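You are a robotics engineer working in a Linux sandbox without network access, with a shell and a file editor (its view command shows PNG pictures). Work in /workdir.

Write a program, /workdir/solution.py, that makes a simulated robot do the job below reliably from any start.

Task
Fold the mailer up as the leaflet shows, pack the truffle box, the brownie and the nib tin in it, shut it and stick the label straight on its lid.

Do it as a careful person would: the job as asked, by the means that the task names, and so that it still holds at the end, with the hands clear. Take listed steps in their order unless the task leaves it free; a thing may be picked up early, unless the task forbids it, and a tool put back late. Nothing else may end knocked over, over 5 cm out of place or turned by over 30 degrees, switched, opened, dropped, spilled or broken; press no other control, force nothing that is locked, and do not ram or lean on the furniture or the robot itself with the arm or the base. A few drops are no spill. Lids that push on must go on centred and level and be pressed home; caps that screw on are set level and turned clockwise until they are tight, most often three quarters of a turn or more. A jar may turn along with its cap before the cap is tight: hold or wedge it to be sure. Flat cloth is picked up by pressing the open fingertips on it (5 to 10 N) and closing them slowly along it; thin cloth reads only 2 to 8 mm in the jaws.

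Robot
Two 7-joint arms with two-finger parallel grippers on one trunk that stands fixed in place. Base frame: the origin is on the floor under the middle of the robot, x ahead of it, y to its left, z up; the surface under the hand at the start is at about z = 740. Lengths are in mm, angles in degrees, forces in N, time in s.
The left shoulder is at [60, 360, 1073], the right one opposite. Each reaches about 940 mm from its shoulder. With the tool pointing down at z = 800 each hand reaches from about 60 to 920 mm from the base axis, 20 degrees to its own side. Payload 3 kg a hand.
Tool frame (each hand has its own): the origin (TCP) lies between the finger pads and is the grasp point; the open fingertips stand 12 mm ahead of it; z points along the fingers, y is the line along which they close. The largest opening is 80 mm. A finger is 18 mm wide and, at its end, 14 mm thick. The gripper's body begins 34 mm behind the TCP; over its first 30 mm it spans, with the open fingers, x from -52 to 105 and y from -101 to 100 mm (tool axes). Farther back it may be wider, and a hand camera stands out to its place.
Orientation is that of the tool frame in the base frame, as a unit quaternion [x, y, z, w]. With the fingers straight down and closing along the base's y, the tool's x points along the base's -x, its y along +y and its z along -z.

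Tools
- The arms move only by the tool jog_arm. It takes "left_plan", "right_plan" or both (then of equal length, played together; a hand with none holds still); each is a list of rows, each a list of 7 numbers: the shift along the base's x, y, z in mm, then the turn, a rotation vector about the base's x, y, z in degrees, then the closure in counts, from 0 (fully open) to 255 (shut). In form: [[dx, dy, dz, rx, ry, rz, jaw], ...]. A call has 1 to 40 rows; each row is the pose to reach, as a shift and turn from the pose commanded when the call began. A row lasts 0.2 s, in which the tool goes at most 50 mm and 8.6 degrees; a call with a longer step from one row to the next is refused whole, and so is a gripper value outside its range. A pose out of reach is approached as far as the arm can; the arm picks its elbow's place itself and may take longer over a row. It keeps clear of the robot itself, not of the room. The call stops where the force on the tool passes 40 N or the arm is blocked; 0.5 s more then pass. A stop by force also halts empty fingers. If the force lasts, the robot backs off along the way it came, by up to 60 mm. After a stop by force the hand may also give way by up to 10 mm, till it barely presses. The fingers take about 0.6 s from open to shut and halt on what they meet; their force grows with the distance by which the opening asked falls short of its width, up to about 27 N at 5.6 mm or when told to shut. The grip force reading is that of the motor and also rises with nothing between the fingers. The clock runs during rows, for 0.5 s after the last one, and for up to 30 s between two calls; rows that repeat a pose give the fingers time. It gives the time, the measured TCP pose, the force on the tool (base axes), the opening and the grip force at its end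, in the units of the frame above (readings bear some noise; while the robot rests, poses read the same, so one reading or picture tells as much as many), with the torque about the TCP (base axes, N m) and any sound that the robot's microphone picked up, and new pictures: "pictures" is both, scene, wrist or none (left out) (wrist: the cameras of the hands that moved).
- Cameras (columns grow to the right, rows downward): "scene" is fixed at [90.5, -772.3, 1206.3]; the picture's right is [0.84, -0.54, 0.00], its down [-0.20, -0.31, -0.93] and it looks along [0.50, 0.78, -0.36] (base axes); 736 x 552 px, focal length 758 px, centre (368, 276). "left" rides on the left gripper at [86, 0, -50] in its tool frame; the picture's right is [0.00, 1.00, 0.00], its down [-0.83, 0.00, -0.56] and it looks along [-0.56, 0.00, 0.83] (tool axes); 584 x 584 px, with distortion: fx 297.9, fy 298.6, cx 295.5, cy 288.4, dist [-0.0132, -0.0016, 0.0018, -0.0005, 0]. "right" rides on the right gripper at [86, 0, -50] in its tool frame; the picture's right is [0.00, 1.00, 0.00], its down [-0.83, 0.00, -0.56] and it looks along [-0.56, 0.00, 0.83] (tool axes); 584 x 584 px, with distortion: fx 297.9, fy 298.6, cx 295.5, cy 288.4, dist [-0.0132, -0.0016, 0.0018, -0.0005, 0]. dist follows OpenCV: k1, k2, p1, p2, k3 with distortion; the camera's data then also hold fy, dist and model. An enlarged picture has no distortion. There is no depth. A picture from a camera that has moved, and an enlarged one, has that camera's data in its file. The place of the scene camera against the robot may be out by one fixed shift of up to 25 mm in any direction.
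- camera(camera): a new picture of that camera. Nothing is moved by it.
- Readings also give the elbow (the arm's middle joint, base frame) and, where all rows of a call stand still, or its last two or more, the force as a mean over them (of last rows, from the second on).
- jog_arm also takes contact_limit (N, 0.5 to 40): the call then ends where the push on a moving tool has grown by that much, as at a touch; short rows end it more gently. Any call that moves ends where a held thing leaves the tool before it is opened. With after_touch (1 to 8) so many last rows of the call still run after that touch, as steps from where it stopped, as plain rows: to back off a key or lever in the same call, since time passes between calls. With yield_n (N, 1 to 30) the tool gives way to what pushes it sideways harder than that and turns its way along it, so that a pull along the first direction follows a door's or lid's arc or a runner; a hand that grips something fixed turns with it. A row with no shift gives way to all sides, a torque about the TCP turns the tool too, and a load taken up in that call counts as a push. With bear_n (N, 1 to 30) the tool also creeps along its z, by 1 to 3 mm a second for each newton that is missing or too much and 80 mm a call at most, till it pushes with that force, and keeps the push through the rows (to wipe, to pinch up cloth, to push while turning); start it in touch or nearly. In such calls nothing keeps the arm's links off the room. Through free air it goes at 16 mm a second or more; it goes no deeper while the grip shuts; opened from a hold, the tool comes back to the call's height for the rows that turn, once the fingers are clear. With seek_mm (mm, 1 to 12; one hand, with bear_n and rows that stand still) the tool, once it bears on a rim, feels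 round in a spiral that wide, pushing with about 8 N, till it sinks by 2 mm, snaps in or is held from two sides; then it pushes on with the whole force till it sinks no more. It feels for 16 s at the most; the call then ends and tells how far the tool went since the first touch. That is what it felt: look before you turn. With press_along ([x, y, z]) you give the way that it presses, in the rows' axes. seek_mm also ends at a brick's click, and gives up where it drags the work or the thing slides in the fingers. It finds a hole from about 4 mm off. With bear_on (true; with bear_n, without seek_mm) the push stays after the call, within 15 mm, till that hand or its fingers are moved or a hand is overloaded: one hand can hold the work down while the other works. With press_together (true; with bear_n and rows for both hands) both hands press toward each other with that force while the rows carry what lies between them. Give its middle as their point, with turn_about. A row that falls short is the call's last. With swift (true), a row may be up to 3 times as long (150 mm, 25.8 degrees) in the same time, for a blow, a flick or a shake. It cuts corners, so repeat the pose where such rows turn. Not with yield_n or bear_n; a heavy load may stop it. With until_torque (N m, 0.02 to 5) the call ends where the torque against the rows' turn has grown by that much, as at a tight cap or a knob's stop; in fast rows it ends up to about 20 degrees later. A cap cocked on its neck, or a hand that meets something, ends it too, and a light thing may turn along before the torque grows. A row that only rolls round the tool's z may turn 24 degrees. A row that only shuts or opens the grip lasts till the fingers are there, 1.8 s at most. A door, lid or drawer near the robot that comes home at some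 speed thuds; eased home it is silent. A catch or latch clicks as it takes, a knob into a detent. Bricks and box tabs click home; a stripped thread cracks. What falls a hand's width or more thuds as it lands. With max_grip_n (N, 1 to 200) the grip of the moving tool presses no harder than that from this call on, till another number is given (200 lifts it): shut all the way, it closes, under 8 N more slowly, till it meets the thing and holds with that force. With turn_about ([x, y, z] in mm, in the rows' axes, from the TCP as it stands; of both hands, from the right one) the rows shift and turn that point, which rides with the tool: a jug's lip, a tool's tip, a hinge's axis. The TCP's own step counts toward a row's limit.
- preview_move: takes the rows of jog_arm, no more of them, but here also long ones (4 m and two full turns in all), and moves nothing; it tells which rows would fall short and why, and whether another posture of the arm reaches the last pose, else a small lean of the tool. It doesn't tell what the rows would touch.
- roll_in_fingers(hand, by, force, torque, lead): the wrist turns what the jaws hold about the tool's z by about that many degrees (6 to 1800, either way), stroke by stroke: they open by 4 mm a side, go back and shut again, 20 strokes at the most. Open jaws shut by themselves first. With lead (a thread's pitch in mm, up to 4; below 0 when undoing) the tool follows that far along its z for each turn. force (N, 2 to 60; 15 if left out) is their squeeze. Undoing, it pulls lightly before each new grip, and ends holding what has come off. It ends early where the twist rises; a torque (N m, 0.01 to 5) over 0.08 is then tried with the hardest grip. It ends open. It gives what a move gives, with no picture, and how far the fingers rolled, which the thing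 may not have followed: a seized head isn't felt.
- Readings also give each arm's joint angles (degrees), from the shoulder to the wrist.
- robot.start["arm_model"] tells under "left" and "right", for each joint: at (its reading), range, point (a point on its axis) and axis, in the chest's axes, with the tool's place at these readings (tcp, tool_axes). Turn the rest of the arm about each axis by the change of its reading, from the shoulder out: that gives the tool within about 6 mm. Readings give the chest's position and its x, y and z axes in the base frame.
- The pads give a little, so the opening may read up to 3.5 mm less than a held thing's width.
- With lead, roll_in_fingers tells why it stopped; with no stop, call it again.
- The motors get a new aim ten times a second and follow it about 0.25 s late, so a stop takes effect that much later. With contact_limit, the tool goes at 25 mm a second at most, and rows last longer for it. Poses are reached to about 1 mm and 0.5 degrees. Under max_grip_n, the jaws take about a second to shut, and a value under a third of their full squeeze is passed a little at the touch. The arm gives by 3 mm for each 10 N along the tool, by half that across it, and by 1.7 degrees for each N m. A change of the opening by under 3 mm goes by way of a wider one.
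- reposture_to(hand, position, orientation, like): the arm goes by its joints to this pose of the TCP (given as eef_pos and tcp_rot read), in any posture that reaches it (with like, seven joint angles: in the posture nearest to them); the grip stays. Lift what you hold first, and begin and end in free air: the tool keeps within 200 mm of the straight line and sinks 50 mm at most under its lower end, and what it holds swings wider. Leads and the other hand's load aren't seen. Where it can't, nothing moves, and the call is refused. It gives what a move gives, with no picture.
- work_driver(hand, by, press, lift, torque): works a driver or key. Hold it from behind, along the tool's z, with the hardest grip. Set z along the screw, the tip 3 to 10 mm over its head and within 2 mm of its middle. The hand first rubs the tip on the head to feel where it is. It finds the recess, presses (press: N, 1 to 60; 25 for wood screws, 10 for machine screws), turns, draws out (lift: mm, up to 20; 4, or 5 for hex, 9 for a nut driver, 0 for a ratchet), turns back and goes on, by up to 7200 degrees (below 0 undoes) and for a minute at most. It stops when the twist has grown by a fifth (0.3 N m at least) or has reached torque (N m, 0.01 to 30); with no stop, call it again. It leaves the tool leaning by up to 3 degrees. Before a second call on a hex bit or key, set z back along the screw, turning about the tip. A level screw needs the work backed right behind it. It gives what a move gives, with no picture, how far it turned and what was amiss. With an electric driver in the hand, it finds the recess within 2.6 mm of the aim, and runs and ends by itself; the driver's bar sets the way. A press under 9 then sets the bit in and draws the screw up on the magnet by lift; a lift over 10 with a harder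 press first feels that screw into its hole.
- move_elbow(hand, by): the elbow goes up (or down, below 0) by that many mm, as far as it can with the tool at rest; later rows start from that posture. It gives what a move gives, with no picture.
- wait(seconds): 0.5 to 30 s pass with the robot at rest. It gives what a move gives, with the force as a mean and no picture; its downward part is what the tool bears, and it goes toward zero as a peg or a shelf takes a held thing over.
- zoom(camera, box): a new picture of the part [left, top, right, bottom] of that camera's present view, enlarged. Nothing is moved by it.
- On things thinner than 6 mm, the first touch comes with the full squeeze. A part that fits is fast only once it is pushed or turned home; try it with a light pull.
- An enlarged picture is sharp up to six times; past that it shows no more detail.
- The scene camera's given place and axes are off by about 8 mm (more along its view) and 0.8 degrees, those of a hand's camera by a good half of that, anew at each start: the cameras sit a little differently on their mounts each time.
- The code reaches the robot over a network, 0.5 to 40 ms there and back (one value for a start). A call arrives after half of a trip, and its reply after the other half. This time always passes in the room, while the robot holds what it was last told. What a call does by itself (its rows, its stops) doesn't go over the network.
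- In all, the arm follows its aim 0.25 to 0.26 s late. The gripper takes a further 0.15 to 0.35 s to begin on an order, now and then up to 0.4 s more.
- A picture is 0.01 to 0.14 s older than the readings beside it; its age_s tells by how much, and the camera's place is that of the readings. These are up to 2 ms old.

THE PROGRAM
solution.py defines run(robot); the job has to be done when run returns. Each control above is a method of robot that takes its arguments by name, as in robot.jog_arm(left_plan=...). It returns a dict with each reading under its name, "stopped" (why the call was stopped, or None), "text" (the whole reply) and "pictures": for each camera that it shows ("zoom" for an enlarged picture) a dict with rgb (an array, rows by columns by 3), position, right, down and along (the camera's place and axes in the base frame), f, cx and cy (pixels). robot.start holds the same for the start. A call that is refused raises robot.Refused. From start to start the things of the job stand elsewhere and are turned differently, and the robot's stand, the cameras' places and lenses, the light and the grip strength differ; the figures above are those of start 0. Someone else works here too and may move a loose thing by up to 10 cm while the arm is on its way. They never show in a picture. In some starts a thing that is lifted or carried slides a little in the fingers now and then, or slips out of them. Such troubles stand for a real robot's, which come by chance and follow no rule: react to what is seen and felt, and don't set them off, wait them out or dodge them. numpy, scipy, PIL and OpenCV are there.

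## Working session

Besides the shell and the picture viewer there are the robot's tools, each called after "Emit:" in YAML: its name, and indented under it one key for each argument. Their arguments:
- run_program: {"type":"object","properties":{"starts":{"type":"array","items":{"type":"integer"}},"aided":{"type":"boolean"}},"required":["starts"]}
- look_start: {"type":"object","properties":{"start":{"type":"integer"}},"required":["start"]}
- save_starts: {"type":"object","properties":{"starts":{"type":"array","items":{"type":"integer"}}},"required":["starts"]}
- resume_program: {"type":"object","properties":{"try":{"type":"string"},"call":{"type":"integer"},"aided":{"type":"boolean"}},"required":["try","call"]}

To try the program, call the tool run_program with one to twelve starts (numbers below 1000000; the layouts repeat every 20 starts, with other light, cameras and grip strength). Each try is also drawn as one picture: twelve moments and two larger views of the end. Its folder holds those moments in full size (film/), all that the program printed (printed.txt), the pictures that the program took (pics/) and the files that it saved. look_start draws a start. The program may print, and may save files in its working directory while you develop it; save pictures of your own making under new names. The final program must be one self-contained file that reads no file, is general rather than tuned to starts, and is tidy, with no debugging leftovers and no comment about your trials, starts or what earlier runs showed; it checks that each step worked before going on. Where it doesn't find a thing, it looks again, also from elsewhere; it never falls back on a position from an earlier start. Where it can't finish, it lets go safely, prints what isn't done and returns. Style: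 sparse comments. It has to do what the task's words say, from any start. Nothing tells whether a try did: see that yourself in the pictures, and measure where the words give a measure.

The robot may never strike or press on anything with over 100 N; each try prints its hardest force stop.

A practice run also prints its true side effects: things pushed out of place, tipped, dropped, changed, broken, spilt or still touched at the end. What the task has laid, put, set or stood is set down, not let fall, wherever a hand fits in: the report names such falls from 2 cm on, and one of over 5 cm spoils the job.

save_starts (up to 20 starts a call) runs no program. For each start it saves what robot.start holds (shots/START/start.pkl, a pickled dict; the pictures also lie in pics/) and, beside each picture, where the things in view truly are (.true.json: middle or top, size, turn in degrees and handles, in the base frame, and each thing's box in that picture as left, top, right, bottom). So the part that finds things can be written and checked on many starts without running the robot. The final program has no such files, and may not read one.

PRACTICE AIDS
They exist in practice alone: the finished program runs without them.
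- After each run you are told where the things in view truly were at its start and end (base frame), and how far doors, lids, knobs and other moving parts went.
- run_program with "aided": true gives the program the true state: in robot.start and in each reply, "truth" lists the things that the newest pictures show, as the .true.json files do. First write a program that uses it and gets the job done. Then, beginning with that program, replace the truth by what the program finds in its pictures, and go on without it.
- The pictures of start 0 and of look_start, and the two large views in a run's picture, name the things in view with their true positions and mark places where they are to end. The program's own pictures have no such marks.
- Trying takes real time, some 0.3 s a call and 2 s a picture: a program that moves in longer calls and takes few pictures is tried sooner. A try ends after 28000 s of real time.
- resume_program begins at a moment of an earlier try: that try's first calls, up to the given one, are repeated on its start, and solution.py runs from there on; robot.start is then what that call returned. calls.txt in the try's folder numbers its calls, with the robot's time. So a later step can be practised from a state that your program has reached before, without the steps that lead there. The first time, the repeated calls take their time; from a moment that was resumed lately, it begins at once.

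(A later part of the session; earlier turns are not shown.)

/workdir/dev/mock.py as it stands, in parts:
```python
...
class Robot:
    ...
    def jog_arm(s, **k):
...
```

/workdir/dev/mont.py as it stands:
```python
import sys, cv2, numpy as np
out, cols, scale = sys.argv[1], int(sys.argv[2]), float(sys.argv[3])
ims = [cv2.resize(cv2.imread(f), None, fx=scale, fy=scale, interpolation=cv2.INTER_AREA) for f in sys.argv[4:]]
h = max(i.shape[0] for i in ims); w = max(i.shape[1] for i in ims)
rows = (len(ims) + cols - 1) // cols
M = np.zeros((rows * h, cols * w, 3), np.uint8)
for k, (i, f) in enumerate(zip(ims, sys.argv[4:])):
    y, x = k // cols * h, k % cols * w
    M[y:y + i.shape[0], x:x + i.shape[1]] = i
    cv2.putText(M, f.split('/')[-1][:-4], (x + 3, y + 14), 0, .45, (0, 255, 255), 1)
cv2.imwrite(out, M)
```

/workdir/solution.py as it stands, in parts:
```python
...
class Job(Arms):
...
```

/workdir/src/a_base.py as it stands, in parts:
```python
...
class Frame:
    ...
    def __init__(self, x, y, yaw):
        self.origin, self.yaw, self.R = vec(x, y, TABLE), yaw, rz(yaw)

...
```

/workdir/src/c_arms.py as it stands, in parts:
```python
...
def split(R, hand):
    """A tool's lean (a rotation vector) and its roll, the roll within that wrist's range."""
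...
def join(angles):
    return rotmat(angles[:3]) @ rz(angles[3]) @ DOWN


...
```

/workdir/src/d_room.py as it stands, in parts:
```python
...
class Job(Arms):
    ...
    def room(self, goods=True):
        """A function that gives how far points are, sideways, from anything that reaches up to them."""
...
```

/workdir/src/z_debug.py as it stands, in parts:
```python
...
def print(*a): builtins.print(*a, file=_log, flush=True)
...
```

```bash
cd /workdir; d=runs/052_start149; python3 dev/mont.py /tmp/m.png 3 0.8 $d/o133_l_mai.jpg $d/o134_r_mai.jpg $d/o137_l_mai.jpg $d/o150_l_mai.jpg $d/o163_l_mai.jpg $d/o167_l_mai.jpg
```

```text
(no output)
```

View /tmp/m.png

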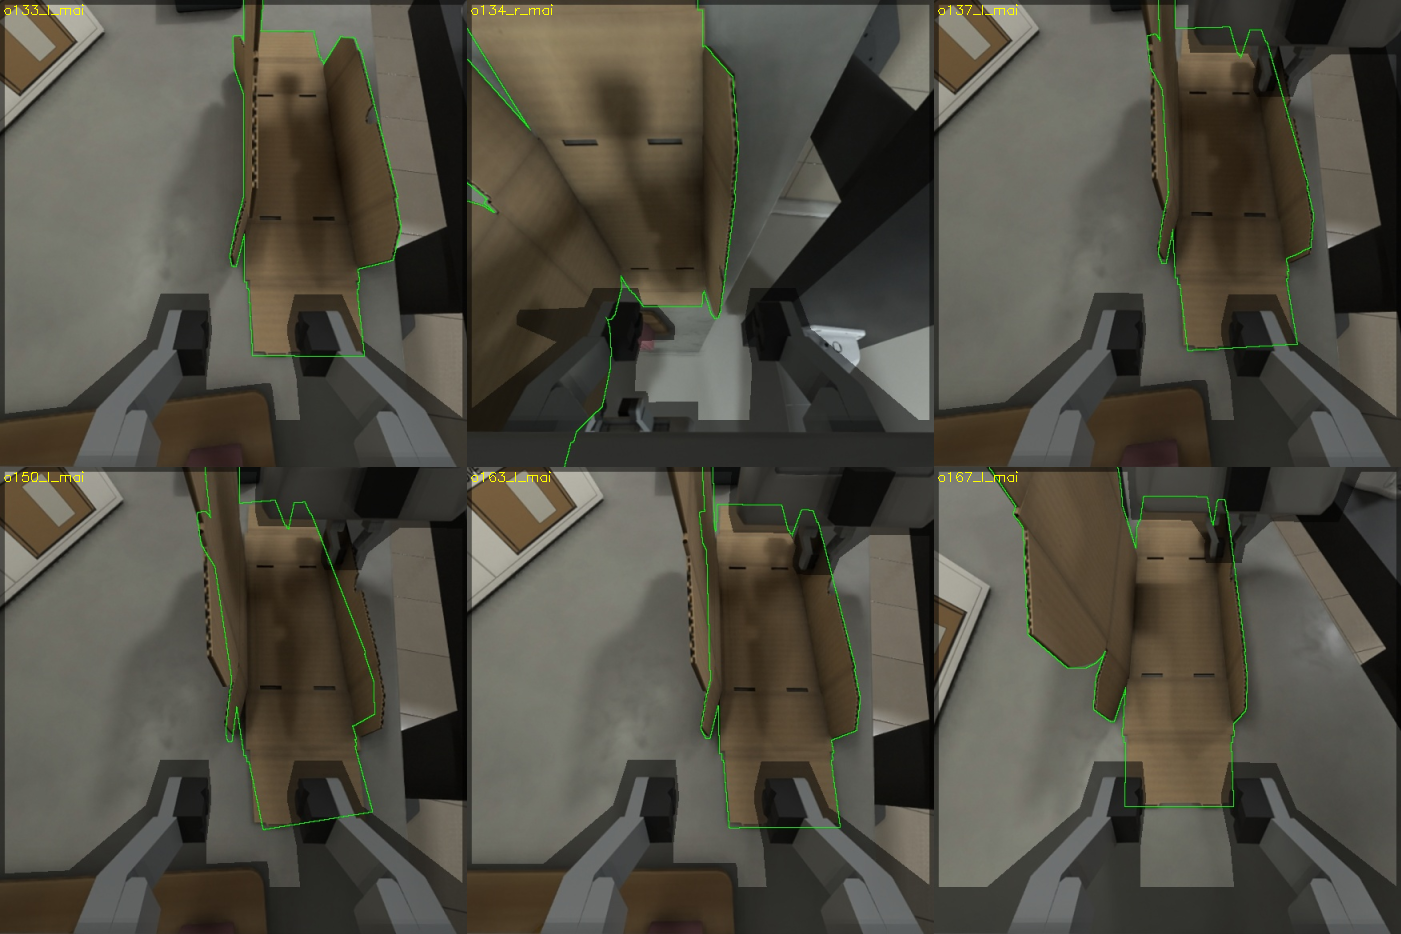

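```bash
cd /workdir; ls dev | tr '\n' ' '; echo; for d in runs/0*; do [ -f $d/solution.py ] && echo "$d $(grep -oE '^def (slide|drag|square_up|shove)[a-z_]*' $d/solution.py | tr '\n' ' ')"; done | awk '{k=$2$3$4$5$6$7; if(k!=p)print; p=k}'; ls *.md notes* 2>/dev/null
```

```text
e1.py e10.py e11.py e12.py e13.py e14.py e2.py e3.py e4.py e5.py e6.py e7.py e8.py e9.py ed.py ed2.py exp_head.py kin.py lay.py lib0.py lib0_old.py man.py mock.py mock2.py mont.py plan.py plans.sh pm.py scan.py steps.py steps_034.py steps_036.py steps_039.py steps_040.py steps_041.py steps_old.py x_grip.py x_hold.py 
runs/024_start19 def drag 
runs/028_start19 
runs/036_start13 def drag 
runs/038_start19 def drag def drag_tests 
runs/039_start19 def drag 
runs/046_start0 
runs/047_start119 def square_up def drag_path def slide 
```

```bash
cd /workdir; grep -n -A32 '^def drag(' runs/036_start13/solution.py | head -60; grep -n -A25 '^def drag_tests' runs/038_start19/solution.py; head -c 2500 runs/036_start13/printed.txt
```

```text
216:def drag(b, M, T):
217-    turn = (T.yaw - M.yaw + 180) % 360 - 180; n = int(np.ceil(abs(turn) / 68 + 1e-6))
218-    pairs = [((87, 122), (87, -122)), ((-85, 30), (170, -30)), ((-85, -30), (170, 30)), ((-85, 105), (140, -60)), ((-85, -105), (140, 60)), ((0, 110), (170, -100)), ((0, -110), (170, 100))]
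219-    C = lambda F: F(50, 0, 0)
220-    def at(t):
221-        yaw = M.yaw + turn * t; return Frame(C(M) * (1 - t) + C(T) * t - rz(yaw) @ V(50, 0, 0), yaw)
222-    for i in range(n):
223-        F = at((i + .5) / n); across = lambda p: (F(*p[0], 0) - F(*p[1], 0))[1] / np.hypot(*np.subtract(*p))
224-        pair = max(pairs, key=lambda p: abs(across(p)) + .12 * (p is pairs[0]))
225-        spot = dict(zip(SIDE, pair if across(pair) > 0 else pair[::-1]))
226-        R = {h: ry(12) @ rx(-14 * s) @ DOWN for h, s in SIDE.items()}
227-        K = lambda h, t, z: (on_table(at(t)(*spot[h], 0) - TIP * R[h][:, 2], R[h], 0, z), R[h], 255)
228-        b.go2({h: [K(h, i / n, 90), (*K(h, i / n, 6), 25)] for h in SIDE})
229-        b.go2({h: [(None,)] for h in SIDE}, hold=4, bear_n=7, press_along=[0, 0, -1]); b.show('drag')
230-        d = {h: V(0, 0, b.cmd[h][0][2] - K(h, 0, 0)[0][2]) for h in SIDE}
231-        m = int(max(np.linalg.norm(K(h, i / n, 0)[0] - K(h, (i + 1) / n, 0)[0]) for h in SIDE) / 12) + 2
232-        b.play({h: [(K(h, (i + min(k / m, 1)) / n, 0)[0] + d[h], R[h], 255) for k in range(1, m + 2)] for h in SIDE}); b.show('dragged')
233-        b.go2({h: [K(h, (i + 1) / n, 90)] for h in SIDE}, step=30)
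234-def front_wall(b):
235-    M = locate(b); h, o = 'right', 'left'
236-    RH = M.R @ ry(48) @ DOWN
237-    b.go2({o: [(M(60, 150, 130), M.R @ ry(30) @ DOWN, 0)], h: [(M(-120, -130, 130), M.R @ DOWN, 130)]})
238-    b.go2({o: [(M(33, 0, 110), RH, 0)], h: [(M(-145, 0, 90), M.R @ DOWN, 130)]})
239-    M = locate(b, o, h, tag='flat')
240-    for _ in range(6):
241-        if not holding(b, o): hold(b, o, M(33, 0, 0), RH, f=24)
242-        M = locate(b, h, tag='edge')
243-        if lift_front(b, h, M, 9): break
244-        b.go(h, (M(-140, 0, 70), M.R @ DOWN))
245-    else: raise Fail('front')
246-    M = locate(b, o, tag='lifted'); U, W, Z = M.R.T
247-    R = M.R @ ry(-28) @ DOWN; F = Hinge(M(-56.5, 0, 1.5), -U, Z)
248-    arc(b, h, F, 70, 106, lambda a: np.interp(a, [70, 94], [55, 48]), R, 39); b.show('106', [h])
443:def drag_tests(b):
444-    b.call('reposture_to', hand='right', position=[430, -260, 980], orientation=[0, 1, 0, 0], like=[20, 0, 0, 130, 0, 52, 20]); b.sync('right'); b.show(str(b.r['right_joint angles']))
445-    for w, lean, f, step, d in ((0, 14, 7, 12, -1), (0, 14, 3.5, 12, 1), (0, 14, 14, 12, -1), (0, 14, 7, 35, 1), (60, 0, 7, 12, -1), (60, 0, 7, 4, 1)):
446-        M = locate(b); T = Frame(M.c + V(0, 60 * d, 0), M.yaw + 20 * d); R = {h: ry(lean) @ rx(-lean * s) @ rz(-90 * s * (w > 0)) @ DOWN for h, s in SIDE.items()}
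447-        K = lambda h, t, z: (on_table(Frame(M.c + (T.c - M.c) * t, M.yaw + 20 * d * t)(87, 122 * SIDE[h], 0) - TIP * R[h][:, 2], R[h], w, z), rz(20 * d * t) @ R[h], jaw_of(w))
448-        b.go2({h: [K(h, 0, 70), (*K(h, 0, 6), 25)] for h in SIDE}); b.go2({h: [(None,)] for h in SIDE}, hold=4, bear_n=min(f, 7), press_along=[0, 0, -1])
449-        if f > 7: b.go2({h: [(None,)] for h in SIDE}, hold=3, bear_n=f, press_along=[0, 0, -1])
450-        e = {h: V(0, 0, b.cmd[h][0][2] - K(h, 0, 0)[0][2]) for h in SIDE}; m = max(3, int(80 / step))
451-        b.play({h: [(K(h, k / m, 0)[0] + e[h], *K(h, k / m, 0)[1:]) for k in range(1, m + 1)] for h in SIDE}); b.show(f'{w, lean, f, step} {T.c} {T.yaw}')
452-        b.go2({h: [K(h, 1, 70)] for h in SIDE})
453-def run(robot):
454-    b = Bot(robot); v = round(robot.start['left_eef_pos'][0]); v = {582: 19, 581: 19, 518: 39, 566: 59, 511: 79, 547: 99, 412: 119}.get(v, 39)
455-    try:
456-        if v == 79: return drag_tests(b)
457-        front_wall(b); print('=== front done', b.n)
458-        if v == 19:
459-            side_hold(b, locate(b)); front_over(b, (0, 0, 0, 5, 20, -1))
460-            for h, y in (('left', -40), ('right', 20)):
461-                grab(b, OTHER[h], Frame((480, y), 0)); ears(b, h, False); flap_up(b, h, locate(b)); side_wall(b, h, locate(b)); drop(b, OTHER[h]); print('=== side', b.n)
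462-            return
463-        lid_lift(b); lid_over(b, side_hold(b, locate(b)), (0, 15) if v == 59 else (0,)); front_over(b, (15,) if v == 59 else (0,)); print('=== walls done', b.n)
464-        grab(b, 'right', Frame((480, -40), 0)); ears(b, 'left'); out(b, 'left', locate(b)); drop(b, 'right'); print('=== left ears', b.n)
465-        grab(b, 'left', Frame((480, 10), 0)); ears(b, 'right'); flap_up(b, 'right', locate(b)); drop(b, 'left'); print('=== right flap', b.n)
466-        ear_hold(b, 'left', locate(b)); side_wall(b, 'right', locate(b)); ear_leave(b, 'left', locate(b)); print('=== right done', b.n)
467-        grab(b, 'right', Frame((480, -30), 0)); flap_up(b, 'left', locate(b)); side_wall(b, 'left', locate(b)); drop(b, 'right'); print('=== left done', b.n)
468-        park(b, 'right'); locate(b, 'left', 'right', tag='box')
```

```bash
cd /workdir; ls runs/052_start164/film; cat dev/mock2.py | head -70; d=runs/052_start164; python3 dev/mont.py /tmp/m.png 2 0.8 $d/film/04*.png $d/film/05*.png $d/film/06*.png $d/film/09*.png
```

```text
00_0s.png
01_7s.png
02_17s.png
03_39s.png
04_45s.png
05_51s.png
06_57s.png
07_64s.png
08_70s.png
09_81s.png
10_88s.png
11_91s.png
"""dry run of src with perfect sight: python3 mock2.py layout..."""
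import sys, os, pickle, glob, json, numpy as np
from mock import Robot
LEAF = {0:(701,-154,4),1:(729,-40,9),2:(753,-129,-10),3:(793,-73,2),4:(821,-46,4),5:(814,91,-19),6:(819,150,-13),7:(899,-41,6),9:(766,-35,-17)}
for k in map(int, sys.argv[1:]):
    src = open('/workdir/solution.py').read(); D = '/tmp/mock' + os.environ.get('N', ''); os.makedirs(D, exist_ok=True); os.chdir(D)
    G = {}; exec(compile(src, 'solution.py', 'exec'), G); r = Robot(k); T = r.T; r.start['truth'] = []; r.r['truth'] = []; r.r['left_grip_force'] = 5; r.r['left_elbow'] = [60, 360, 1400]; r.r['right_elbow'] = [60, -360, 1400]
    st = lambda n: (*T[n]['centre'][:2], G['wrap'](T[n]['yaw'] + 90))
    def survey(b):
        b.box.state[:3] = st('mailer'); C = b.box.frame(50, 0, 0); V = G['vec']
        b.station(470, 170, 52); b.station(min(C[0] + 100, 600), 340, 36); b.views_from(lambda h, s: (C + V(0, 190 * s, 200), G['rz'](-10 * s) @ G['sideways'](h, 55)))
        b.edge = round((np.vstack(b.box.solids())[:, 0].min() - 50) / 50) * 50 + 32
        for g in b.goods: g.state[:3] = st(g.name) if g.name in T else st('brownie')
        b.board.state[:3] = *np.mean([g.state[:2] for g in b.goods], 0), b.goods[0]['yaw'] + 90
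        b.label.state[:3] = st('label'); b.feeder.state[:3] = *b.label.frame(43, 0, 0)[:2], b.label['yaw']
        b.leaflet.state[:3] = LEAF.get(k, (b.edge + 480, 0, 0))
    def look(b, *h, **kw):
        if b.box['front'] == 52: b.box.state[4] = 76
        if b.box['back'] == 70: b.box.state[5] = 88
        b.box.slack = np.minimum(b.box.slack, 3)
        return b.box.frame
    G['survey'] = survey; G['Job'].look = look; G['Job'].view = lambda b, h: None; G['Thing'].fit = lambda *a: (1, 100); G['Thing'].scan = lambda *a, **k: 0; G['Thing'].scorer = lambda *a: 0
    G['Job'].width = lambda b, h: max(b.readings[h + '_grip_width'], 38 if b.opening[h] < 29 and sys._getframe(1).f_code.co_name in ('take', 'check_loads') else 5)
    s0 = G['seat_tabs']
    def seat(b, *a):
        b0 = b.bear
        def bear(*x, **y): b.clicks += 1; return b0(*x, **y)
        b.bear = bear; s0(b, *a); del b.bear
    G['seat_tabs'] = seat; r.move_elbow = lambda **k: r.out()
    if os.environ.get('FAST'):
        import kin; kin.ik = lambda h, p, R, q, n: (q, 0, 0, 0)
    print('--- layout', k); G['run'](r); print(''.join(l for l in open('log.txt') if 'place' in l or 'Trouble' in l or 'one' in l or ('===' in l and not os.environ.get('FAST'))), r.n, 'calls', round(r.r['clock']), 's')
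```

View /tmp/m.png

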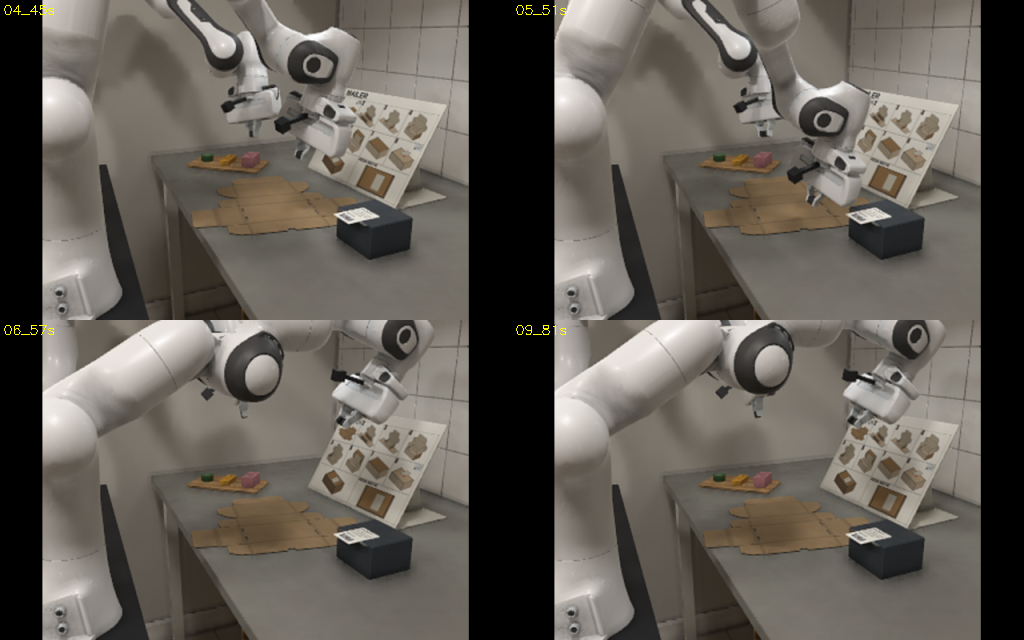

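```bash
cd /workdir; cat > dev/t_slide.py <<'E'
import sys, pickle, numpy as np
np.set_printoptions(precision=0, suppress=True, linewidth=200)
src = ''.join(open('/workdir/src/' + f).read() for f in 'a_base.py b_vision.py c_arms.py d_room.py e_fold.py f_pack.py g_main.py'.split())
G = {}; exec(src, G)
def load(f):
    d = pickle.load(open(f, 'rb')); b = G['Job'].__new__(G['Job'])
    class R: start = {h + k: v for h in ('left', 'right') for k, v in (('_eef_pos', [500, 0, 1000]), ('_tcp_rot', [0, 1, 0, 0]))}
    b.__init__(R())
    for t, (s, k) in zip((b.box, b.leaflet, b.board, b.label, b.feeder, *b.goods), d.pop('things')): t.state, t.slack = s, k
    b.__dict__.update(d); return b
if __name__ == '__main__':
    b = load('/workdir/runs/052_start164/s030.pkl')
    for t in (b.box, b.leaflet, b.board, b.label, b.feeder): print(t.name, t.state[:4])
    goal = G['Frame'](475, -12, 5); poses = G['drag_path'](b, b.box.frame, goal); print(poses[::6])
    gaps = b.room(); mid = G['Frame'](*poses[12]); 
    for h, s in G['SIDE'].items():
        lean = mid.R.T @ G['ry'](12) @ G['rx'](-14 * s) @ G['DOWN']
        print(h, [(u, v * e, int(gaps(G['HAND_POINTS'] @ lean.T + (u, v * e, 15), poses).min())) for e in (1, -1) for u, v in ((87, 122), (-85, 105), (-85, 30), (170, 30), (170, 100), (0, 110), (0, 180), (140, 60), (87, 50))])
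E
python3 dev/t_slide.py; python3 - <<'E'
import json,glob
for f in glob.glob('/workdir/shots/104/pics/*scene*.true.json')+glob.glob('/workdir/shots/4/pics/*scene*.true.json'):
    for t in json.load(open(f)):
        if 'mailer ' not in t['name'] or 'leaflet' in t['name']: print(t['name'], t.get('centre'), t.get('size'), t.get('yaw'))
    break
E
```

```text
mailer [ 548. -142.   80.    0.]
leaflet [820. -46.   4.   0.]
board [560. 305. -42.   0.]
label [ 615. -383.    1.   74.]
feeder [ 658. -382.    1.    0.]
[[ 548. -142.   80.]
 [ 537. -136.   71.]
 [ 525. -126.   61.]
 [ 514. -114.   52.]
 [ 504.  -99.   43.]]
left [(87, 122, 55), (-85, 105, 113), (-85, 30, 44), (170, 30, 20), (170, 100, -17), (0, 110, 143), (0, 180, 137), (140, 60, 24), (87, 50, 72), (87, -122, 96), (-85, -105, -20), (-85, -30, 12), (170, -30, 33), (170, -100, 54), (0, -110, 47), (0, -180, -8), (140, -60, 70), (87, -50, 120)]
right [(87, 122, 124), (-85, 105, 87), (-85, 30, 8), (170, 30, 88), (170, 100, 46), (0, 110, 123), (0, 180, 182), (140, 60, 91), (87, 50, 145), (87, -122, 60), (-85, -105, -52), (-85, -30, -16), (170, -30, 104), (170, -100, 76), (0, -110, 12), (0, -180, -43), (140, -60, 128), (87, -50, 115)]Traceback (most recent call last):
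  File "<stdin>", line 4, in <module>
TypeError: string indices must be integers, not 'str'
```

```bash
cd /workdir; ./S 052 200 10; grep -rhoE "fell short[^\"]{0,200}|short of[^\"]{0,200}|keeps? clear[^\"]{0,120}|too (near|close)[^\"]{0,120}" runs/0[0-4]*/printed.txt runs/0[0-4]*/log.txt 2>/dev/null | sed -E 's/[0-9.]+/N/g' | sort | uniq -c | sort -rn | head -20
```

```text
## runs/052_start145
37] lift_front+21 (l[-1 0 0]) r Fro=4 maile[407 -48 741 8 0] !!STOP row 3 (left hand): F40
54] lift_front+21 (l[-2 0 -1]) r Fro=6 maile[413 -49 742 9 0] !!STOP row 2 (left hand): F40
TROUBLE pack the brownie: the brownie slipped out of the fingers
TROUBLE pack the brownie: the brownie slipped out of the fingers
278] set_down+4 l r brown[520 265 761 -49 0] ~heard: thud !!STOP row 15 (left hand): the held thing left the tool
TROUBLE pack the brownie: the brownie slipped out of the fingers
305] pick_up+22 l !!STOP row 6 (left hand): the held thing left the tool
TROUBLE pack the brownie: the brownie was missed
END t=532 bro[132 315 21]-44 tru[210 296 30]79 nib[ 46 328 23]-11 lab[ 208 -338 75]0 Lid=1 Tuc=0 lInn=90 rInn=90
## runs/052_start149
47] lift_front+21 (l[-1 0 0]) rF=[-2 1 0] Fro=3 maile[398 -46 741 8 0] !!STOP row 3 (left hand): F40
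TROUBLE fold the left side: the mailer is not seen as expected
TROUBLE fold the left side: the mailer is not seen as expected
258] pick_up+22 l w=27.7 !!STOP row 2 (left hand): the held thing left the tool
TROUBLE pack the brownie: the brownie was missed
275] pick_up+22 l w=31.7 !!STOP row 6 (left hand): the held thing left the tool
TROUBLE pack the brownie: the brownie was missed
293] pick_up+24 l w=27.6 ~heard: thud !!STOP row 5 (left hand): the held thing left the tool
TROUBLE pack the brownie: the brownie slipped out of the fingers
309] pick_up+22 l w=31.6 !!STOP row 6 (left hand): the held thing left the tool
## runs/052_start153
18] slide+37 lF=[-2 1 2] rF=[1 3 4] w=13.6 maile[506 -4 742 -110 0] !!STOP row 8 (right hand): F40
The slide was cut short: row 8 (right hand): F40
73] lift_front+21 (l[-1 0 0]) r Fro=4 maile[477 -36 742 4 0] !!STOP row 2 (left hand): F40
107] raise_lid+12 l !!STOP row 3 (left hand): F40
284] pick_up+24 l w=22.3 box[579 255 770 170 0] !!STOP row 5 (left hand): the held thing left the tool
TROUBLE pack the truffle box: the truffle box slipped out of the fingers
314] pick_up+5 l r !!STOP row 8 (left hand): the arm was blocked (forearm on something outside)
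TROUBLE pack the nib tin: row 8 (left hand): the arm was blocked (forearm on something outside)
END t=722 bro[ 5 2 12]-2 tru[ 4 45 21]-1 nib[ 3 -38 14]80 lab[ -6 -20 62]1 Lid=91 Tuc=88 lInn=90 rInn=90
## runs/052_start156
39] lift_front+21 (l[0 0 0]) r Fro=3 maile[438 -47 741 13 0] !!STOP row 3 (left hand): F40
244] pick_up+22 l w=39.5 !!STOP row 3 (left hand): the held thing left the tool
END t=623 bro[ 2 1 12]0 tru[ 2 41 21]0 nib[ 1 -39 14]-3 lab[ -6 -23 62]4 Lid=91 Tuc=88 lInn=90 rInn=91
## runs/052_start164
25] slide+30 l r !!STOP row 6 (right hand): F40
TROUBLE square up the mailer: row 6 (right hand): F40
 !!SHORT left [ 342. -105. 1030.] [181. 135. 1.] [ 85. -39. -151.] [ 16. 1. 18. 127. 16. 42. 8.]
Could not look at the mailer: the left hand fell short
 !!SHORT right [ 567. -233. 917.] [102. 42. 119.] [ -7. 26. -13.] [ 4. 47. 10. 53. 11. 116. 14.]
TROUBLE square up the mailer: the right hand fell short
 !!SHORT left [ 342. -105. 1030.] [212. 160. -0.] [ 61. -16. -137.] [ 15. 7. 13. 118. 20. 53. 30.]
Could not look at the mailer: the left hand fell short
 !!SHORT right [ 567. -233. 917.] [11. 3. -2.] [-1. 2. -1.] [ 2. 18. 9. 117. 10. 61. -11.]
39] slide+30 l r w=14.0 !!STOP row 5 (right hand): F40
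## runs/052_start172
 !!SHORT left [414. 105. 890.] [ 25. -126. -23.] [ 0. -0. -0.] [ 52. 17. -7. 130. 3. 33. 44.]
TROUBLE fold the left side: the left hand fell short
 !!SHORT left [438. -21. 977.] [ 0. 0. -110.] [-0. -0. 0.] [ 52. 17. -7. 130. 3. 33. 44.]
Could not back the left hand out: the left hand fell short
TROUBLE fold the left side: the tabs do not click into their slots
TROUBLE fold the left side: the tabs do not click into their slots
TROUBLE fold the left side: the tabs do not click into their slots
END t=534 bro[ 71 478 21]-8 tru[ 87 561 30]-11 nib[ 56 397 23]79 lab[ 104 -185 75]-28 Lid=0 Tuc=0 lInn=91 rInn=1
      7 fell short
```

```bash
cd /workdir; sed -n '/^\[305\]/,/^\[322\]/p' runs/052_start153/log.txt | cut -c1-260; sed -n '/^\[15\]/,/^\[20\]/p' runs/052_start153/log.txt | cut -c1-260;  sed -n '/^\[105\]/,/^\[110\]/p' runs/052_start153/log.txt | cut -c1-260; sed -n '/=== fold the right/,/^\[260\]/p' runs/052_start149/log.txt | grep -E 'place|fit|===' | cut -c1-200; cat dev/kin.py
```

```text
[105] raise_lid+12 lF=[-1 1 4]
[106] raise_lid+12 lF=[-3 3 10]
[107] raise_lid+12 l !!STOP stopped in row 3 (left hand): the force on the tool passed its limit at 40 N (the readings are from after the [464. -6. 757.] [46. 33. -6. 129. -31. 11. 76.]
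[108] raise_lid+12 lF=[-1 1 5]
[109] raise_lid+12 lF=[-3 2 9]
[110] raise_lid+12 lF=[-6 4 18] maile[478 -39 741 4 0]
=== fold the right side call 202 t=356
   place [473  96   0] edge 281 card 12 hand (20, 5) reach 292 510
 fit mailer take_hold+7 0.80/405 [467. -142. -15.] err[-1.4 -2. 0.2]
 fit mailer take_hold+14 0.95/131 [468. -140. -15.] err[-0.3 -0.3 -0.7]
 fit mailer take_hold+17 0.93/124 [471. 98. -0.] err[-0.3 -0.9 -0.1]
 fit mailer raise_flap+15 0.91/119 [472. 100. -0.] err[-0.3 -0.5 -0.3] rbEar=90/95
 fit mailer raise_flap+27 0.93/150 [471. 101. -0.] err[-0.9 -0.1 -0.2] rbEar=90/95 rOut=35/77
   place [ 377 -240  -20] edge 281 card 75 hand (23, 8) reach 280 585 shun 269
=== pack the brownie call 249 t=447
 fit brownie pick_up+9 0.98/46 [514. 306. -73.] err[-0.6 -1.6 -0.3]
 fit brownie pick_up+9 0.98/46 [514. 306. -73.] err[-0.5 -2.1 -0.5]
import numpy as np, pickle
from scipy.spatial.transform import Rotation as Rot
from scipy.optimize import least_squares
np.set_printoptions(precision=0, suppress=True, linewidth=200)
DOWN = np.diag([-1., 1., -1.])
def rx(a): return Rot.from_euler('x', a, degrees=True).as_matrix()
def ry(a): return Rot.from_euler('y', a, degrees=True).as_matrix()
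def rz(a): return Rot.from_euler('z', a, degrees=True).as_matrix()
def V(*a): return np.array(a, float)
AM = pickle.load(open('/workdir/shots/0/start.pkl', 'rb'))['arm_model']
def rod(a, t):
    K = np.array([[0, -a[2], a[1]], [a[2], 0, -a[0]], [-a[1], a[0], 0]])
    return np.eye(3) + np.sin(t) * K + (1 - np.cos(t)) * K @ K
def fk(h, q):
    m = AM[h]; R = np.eye(3); t = V(0, 0, 1073); P = []; A = []
    for k in range(7):
        a = V(*m['axis'][k]); a /= np.linalg.norm(a); p = V(*m['point'][k])
        P.append(R @ p + t); A.append(R @ a)
        Q = rod(a, np.radians(q[k] - m['at'][k])); t = t + R @ (p - Q @ p); R = R @ Q
    return R @ V(*m['tcp']) + t, R @ np.array(m['tool_axes']).T, np.array(P), np.array(A)
def ik(h, p, R, q0, it=150):
    lo, hi = np.array(AM[h]['range']).T; q = np.array(q0, float)
    for i in range(it):
        t, Q, P, A = fk(h, q)
        e = np.r_[(p - t) / 300, Rot.from_matrix(R @ Q.T).as_rotvec()]
        J = np.vstack([np.cross(A, t - P).T / 300, A.T])
        Ji = J.T @ np.linalg.inv(J @ J.T + 1e-4 * np.eye(6))
        g = 1 / np.maximum(q - lo, 1) ** 2 - 1 / np.maximum(hi - q, 1) ** 2
        g = 20 * g - 0.0015 * V(0, 0, q[2], 0, 0, 0, 0)
        d = Ji @ e + (np.eye(7) - Ji @ J) @ np.clip(g, -.1, .1)
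        d *= min(1, .2 / np.abs(d).max())
        q = np.clip(q + np.degrees(d), lo + 1, hi - 1)
    return q, np.linalg.norm(e[:3]) * 300 + np.degrees(np.linalg.norm(e[3:])), min((q - lo).min(), (hi - q).min()), P
def best(h, p, R):
    out = []
    for q7 in (-150, -45, 60):
        q0 = list(AM[h]['at']); q0[6] = q7
        out.append(ik(h, p, R, q0))
    return min(out, key=lambda o: (o[1] > 2, -o[2]))
if __name__ == '__main__':
    T = [('H2', 'left', (-20, 0, 15), DOWN), ('H2r', 'right', (-20, 0, 15), DOWN),
         ('wing under', 'right', (228, -100, 15), rx(25) @ rz(90) @ DOWN), ('wing top', 'right', (228, -100, 15), rx(42) @ rz(-90) @ DOWN),
         ('tuck', 'right', (290, 0, 12), DOWN),
         ('H3 top', 'left', (0, 160, 18), rx(-45) @ rz(90) @ DOWN), ('H3 under', 'left', (0, 160, 18), rx(-25) @ rz(-90) @ DOWN),
         ('front', 'right', (-126, 50, 12), DOWN), ('lid end', 'right', (-100, -100, 60), rx(25) @ rz(90) @ DOWN),
         ('ear', 'left', (60, 135, 30), rx(-60) @ rz(90) @ DOWN), ('ear', 'left', (-60, 135, 30), rx(-60) @ rz(90) @ DOWN), ('ear in', 'left', (0, 70, 30), rx(-60) @ rz(90) @ DOWN),
         ('side', 'left', (0, 270, 12), DOWN), ('side r', 'right', (0, -270, 12), DOWN), ('pinchf', 'right', (-56, -70, 50), rx(20) @ rz(90) @ DOWN),
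         ('wingside', 'left', (40, 90, 125), rx(-80) @ rz(90) @ DOWN)]
    for n, h, p, R in T:
        for x in (390, 530):
            q, e, m, P = best(h, V(x, -30, 740) + p, R)
            print(f'{n:11s}{h:6s}{x} q={q} err={e:.0f} margin={m:.0f} elbow={P[3]} wrist={P[5]}')
```

```bash
cd /workdir; grep -n -B8 -A8 'forearm on' runs/052_start153/log.txt | cut -c1-330; grep -n -A3 -B3 'cut short' runs/052_start153/log.txt | cut -c1-300
cat > dev/x_stuck.py <<'E'

def run(robot):
    b = Job(robot); b.opening['left'] = 19; b.opening['right'] = 0
    print(robot.start['text'])
    for d in ((0, 0, 30), (0, 30, 0), (-10, 30, 10), (30, 0, 0), (0, -20, 0), (0, 0, -20)):
        print(d, robot.preview_move(left_plan=[[*d, 0, 0, 0, 194]])['text'][:600])
    for d in ((0, 30, 0), (0, 0, 30)):
        print(d, robot.jog_arm(left_plan=[[*d, 0, 0, 0, 194]] * 2)['text'][:900])
    print(robot.move_elbow(hand='left', by=120)['text'][:900])
    for d in ((0, 30, 0), (0, 0, 30)):
        print(d, robot.jog_arm(left_plan=[[*d, 0, 0, 0, 194]] * 2)['text'][:900])
    print(robot.move_elbow(hand='left', by=-40)['text'][:900])
    for d in ((0, 30, 0), (0, 0, 30)):
        print(d, robot.jog_arm(left_plan=[[*d, 0, 0, 0, 194]] * 2)['text'][:900])
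E
./mk; cat dev/x_stuck.py >> solution.py
```

```text
305-[307] set_down+13 move_elbow
306-[308] set_down+14 l w=39.6 box[391 83 762 -180 0]
307-[309] set_down+18 l maile[387 42 741 0 0] box[391 87 761 179 0]
308-[310] set_down+19 l
309- fit truffle box set_down+20 1.00/46 [391. 85. -0.] err[-0.2 -2. 0.6]
310- fit mailer set_down+21 0.96/187 [387. 41. -0.] err[0.3 -1.4 -0.4]
311-[313] set_down+23 l
312-=== pack the nib tin call 313 t=505
313:[314] pick_up+5 l r !!STOP stopped in row 8 (left hand): the arm was blocked (forearm on something outside); the commanded pose is now th [594. 403. 875.] [-61. 29. 56. 128. -37. 41. 21.] [420. -235. 909.] [15. -4. -16. 156. 72. 58. 32.]
314:Trouble while trying to pack the nib tin: stopped in row 8 (left hand): the arm was blocked (forearm on something outside); the commanded pose is now the measured one
315-[315] clear_hands+8 l
316-   elbow left [-22.  17.  17. 130.  -8.  34.   1.] [ 222.  397. 1352.]
317-[316] clear_hands+8 move_elbow
318-[317] clear_hands+10 l
319-[318] clear_hands+8 r
320-[319] clear_hands+10 r
321-[320] park+2 l r
322- fit mailer clear_hands+13 0.94/546 [387. 41. -0.] err[0.1 -0.5 -0.3]
18-[16] slide+30 l r
19-[17] slide+31 lF=[-3 0 7] rF=[-2 -2 8]
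20-[18] slide+37 lF=[-2 1 2] rF=[1 3 4] w=13.6 maile[506 -4 742 -110 0] !!STOP stopped in row 8 (right hand): the force on the tool passed its limit at 40 N (the readings are from after the [556. 74. 760.] [15. 38. 12. 116. 20. 32. 10.] [492. -176. 761.] [21. 27. 0. 134. 36. 30. -12.]
21:The slide was cut short: stopped in row 8 (right hand): the force on the tool passed its limit at 40 N (the readings are from after the stop); the commanded pose is now the measured one
22-[19] slide+42 l r
23- fit mailer slide+43 0.94/396 [507. -3. -110.] err[1.1 -0.8 -0.2]
24-[22] slide+26 l r
```

Emit:
resume_program:
  try: "052_start172"
  call: 150
  aided: true

```text
start 172: the program ran to its end; ended at 254 s after 14 calls; force stops 0; side effects: post box front is still touched; picture: runs/055_start172/film.png
truly, at the start (base frame, mm): mailer middle [420.0, -2.0, 741.0], turned -55.0 degrees; truffle box middle [536.0, 454.0, 770.0], turned -101.0 degrees; mailer inside top [423.0, 0.0, 743.0], turned -55.0 degrees; brownie middle [520.0, 371.0, 761.0], turned -98.0 degrees; nib tin middle [505.0, 290.0, 763.0], turned -11.0 degrees; label middle [553.0, -292.0, 815.0], turned -118.0 degrees; mailer right outer wall middle [494.0, -107.0, 741.0], turned to -0.0 degrees (shut 90.0, open 0.0); mailer right back ear middle [559.0, -50.0, 741.0], turned to 0.0 degrees (shut 90.0, open 0.0); mailer right wall top middle [514.0, -135.0, 741.0], turned to 0.0 degrees (shut 90.0, open 0.0); mailer back wall middle [491.0, 48.0, 741.0], turned to -0.0 degrees (shut 90.0, open 0.0); mailer right front ear middle [419.0, -149.0, 741.0], turned to -0.0 degrees (shut 90.0, open 0.0); mailer right inner wall middle [533.0, -162.0, 741.0], turned to 0.0 degrees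 (shut 90.0, open 0.0); small beech board middle [520.0, 371.0, 746.0], turned -11.0 degrees; mailer front wall middle [349.0, -52.0, 741.0], turned to 0.0 degrees (shut 90.0, open 0.0); mailer right lid wing middle [624.0, 9.0, 741.0], turned to 0.0 degrees (shut 90.0, open 0.0); mailer lid middle [560.0, 98.0, 741.0], turned to -0.0 degrees (shut 90.0, open 0.0)
truly, at the end (base frame, mm): mailer middle [446.0, -113.0, 742.0], turned -90.0 degrees; truffle box middle [536.0, 454.0, 770.0], turned -101.0 degrees; mailer inside top [450.0, -113.0, 743.0], turned -90.0 degrees; brownie middle [520.0, 371.0, 761.0], turned -98.0 degrees; nib tin middle [505.0, 290.0, 763.0], turned -11.0 degrees; label middle [553.0, -292.0, 815.0], turned -118.0 degrees; mailer right front ear middle [391.0, -234.0, 771.0], turned to -0.6 degrees (shut 90.0, open 0.0); mailer front wall middle [390.0, -114.0, 772.0], turned to 90.0 degrees (shut 90.0, open 0.0); mailer right outer wall middle [447.0, -242.0, 742.0], turned to 0.7 degrees (shut 90.0, open 0.0); mailer back wall middle [506.0, -113.0, 772.0], turned to 84.9 degrees (shut 90.0, open 0.0); mailer right back ear middle [512.0, -232.0, 770.0], turned to -12.9 degrees (shut 90.0, open 0.0); mailer right lid wing middle [513.0, -222.0, 858.0], turned to 1.2 degrees (shut 90.0, open 0.0); mailer lid middle [512.0, -113.0, 857.0], turned to 1.0 degrees (shut 90.0, open 0.0); mailer left front ear middle [414.0, -18.0, 771.0], turned to 89.5 degrees (shut 90.0, open 0.0); mailer left inner wall middle [446.0, -22.0, 773.0], turned to 89.7 degrees (shut 90.0, open 0.0); mailer left wall top middle [446.0, -18.0, 803.0], turned to 89.6 degrees (shut 90.0, open 0.0)
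truly, parts that move: mailer right outer wall turns from 90 (shut) to 0 (open) degrees: -0 at the start, -0 to 2.4 on the way, 0.7 at the end; mailer right back ear turns from 90 (shut) to 0 (open) degrees: 0 at the start, -31.6 to 0.1 on the way, -12.9 at the end; mailer right wall top turns from 90 (shut) to 0 (open) degrees: 0 at the start, 0 to 2.1 on the way, 1.2 at the end; mailer back wall turns from 90 (shut) to 0 (open) degrees: -0 at the start, -0 to 149.2 on the way, 84.9 at the end; mailer right front ear turns from 90 (shut) to 0 (open) degrees: -0 at the start, -6.7 to 0.1 on the way, -0.6 at the end; mailer right inner wall turns from 90 (shut) to 0 (open) degrees: 0 at the start, 0 to 1.8 on the way, 1.3 at the end; mailer front wall turns from 90 (shut) to 0 (open) degrees: 0 at the start, 0 to 138.1 on the way, 90 at the end; mailer right lid wing turns from 90 (shut) to 0 (open) degrees: 0 at the start, -0.5 to 10.5 on the way, 1.2 at the end
```

```bash
cd /workdir; cat runs/055_start172/log.txt | grep -vE 'right_|chest|grip_|wrist_t|tcp_rot|clock' | cut -c1-420
```

```text
left_eef_pos: [413.9, 107.0, 889.6]
left_contact_force: [-0.6, 0.0, -0.8]
left_joint angles: [44.6, 0.4, -9.0, 149.8, 0.1, 29.7, 36.2]
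left_elbow: [129.7, 309.6, 1391.0]
left joints allow a turn about the tool's z of: [240.0, -80.0]
(0, 0, 30) every row is in reach
(0, 30, 0) every row is in reach
(-10, 30, 10) every row is in reach
(30, 0, 0) every row is in reach
(0, -20, 0) every row is in reach
(0, 0, -20) every row is in reach
left_eef_pos: [414.1, 136.9, 889.5]
left_contact_force: [-0.4, -0.6, 0.7]
left_joint angles: [42.6, -2.0, -10.6, 152.8, -0.8, 29.2, 33.6]
left_elbow: [122.7, 321.9, 1388.8]
left joints allow a turn about the tool's z of: [240.0, -80.0]
left_eef_pos: [413.4, 137.5, 919.9]
left_contact_force: [0.1, -0.2, 1.1]
left_joint angles: [42.2, -6.9, -10.2, 152.3, -2.3, 34.6, 34.7]
left_elbow: [100.2, 342.4, 1393.1]
left joints allow a turn about the tool's z of: [250.0, -80.0]
left_eef_pos: [413.4, 137.5, 919.9]
left_contact_force: [0.1, -0.4, 0.5]
left_joint angles: [42.1, -6.9, -10.2, 152.3, -2.3, 34.6, 34.7]
left_elbow: [100.2, 342.4, 1393.1]
left hand out of reach, approached as far as the arm can: row 1
left_eef_pos: [413.9, 167.4, 920.5]
left_contact_force: [0.6, -0.2, 0.1]
left_joint angles: [40.0, -9.5, -11.9, 155.0, -3.5, 34.3, 31.9]
left_elbow: [92.9, 356.5, 1397.4]
left joints allow a turn about the tool's z of: [280.0, -90.0]
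left_eef_pos: [413.3, 167.8, 950.1]
left_contact_force: [1.0, 1.5, -0.1]
left_joint angles: [39.4, -13.9, -11.3, 153.9, -4.3, 39.9, 32.6]
left_elbow: [72.0, 369.6, 1400.2]
left joints allow a turn about the tool's z of: [280.0, -90.0]
left_eef_pos: [413.6, 167.9, 950.0]
left_contact_force: [0.2, 0.5, -0.4]
left_joint angles: [91.5, -30.0, -65.8, 151.7, -37.7, 48.4, 57.0]
left_elbow: [137.3, 486.8, 1363.9]
left_eef_pos: [413.9, 195.7, 950.2]
left_contact_force: [-0.6, 1.3, 0.0]
left_joint angles: [86.7, -33.6, -65.1, 153.5, -40.9, 50.2, 55.6]
left_elbow: [126.3, 507.8, 1355.2]
left joints allow a turn about the tool's z of: [280.0, -80.0]
the left forearm leant on something, up to 29 N
stops so far: 1
stopped in row 2 (left hand): the
left_eef_pos: [412.1, 194.0, 956.6]
left_contact_force: [0.5, 0.3, 0.4]
left_joint angles: [83.6, -31.8, -61.1, 153.6, -37.7, 50.0, 53.5]
left_elbow: [117.2, 500.9, 1363.3]
left joints allow a turn about the tool's z of: [280.0, -80.0]
the left forearm leant on something, up to 44 N
hardest press of base, trunk or arm so far: 43 N
stops so far: 2
```

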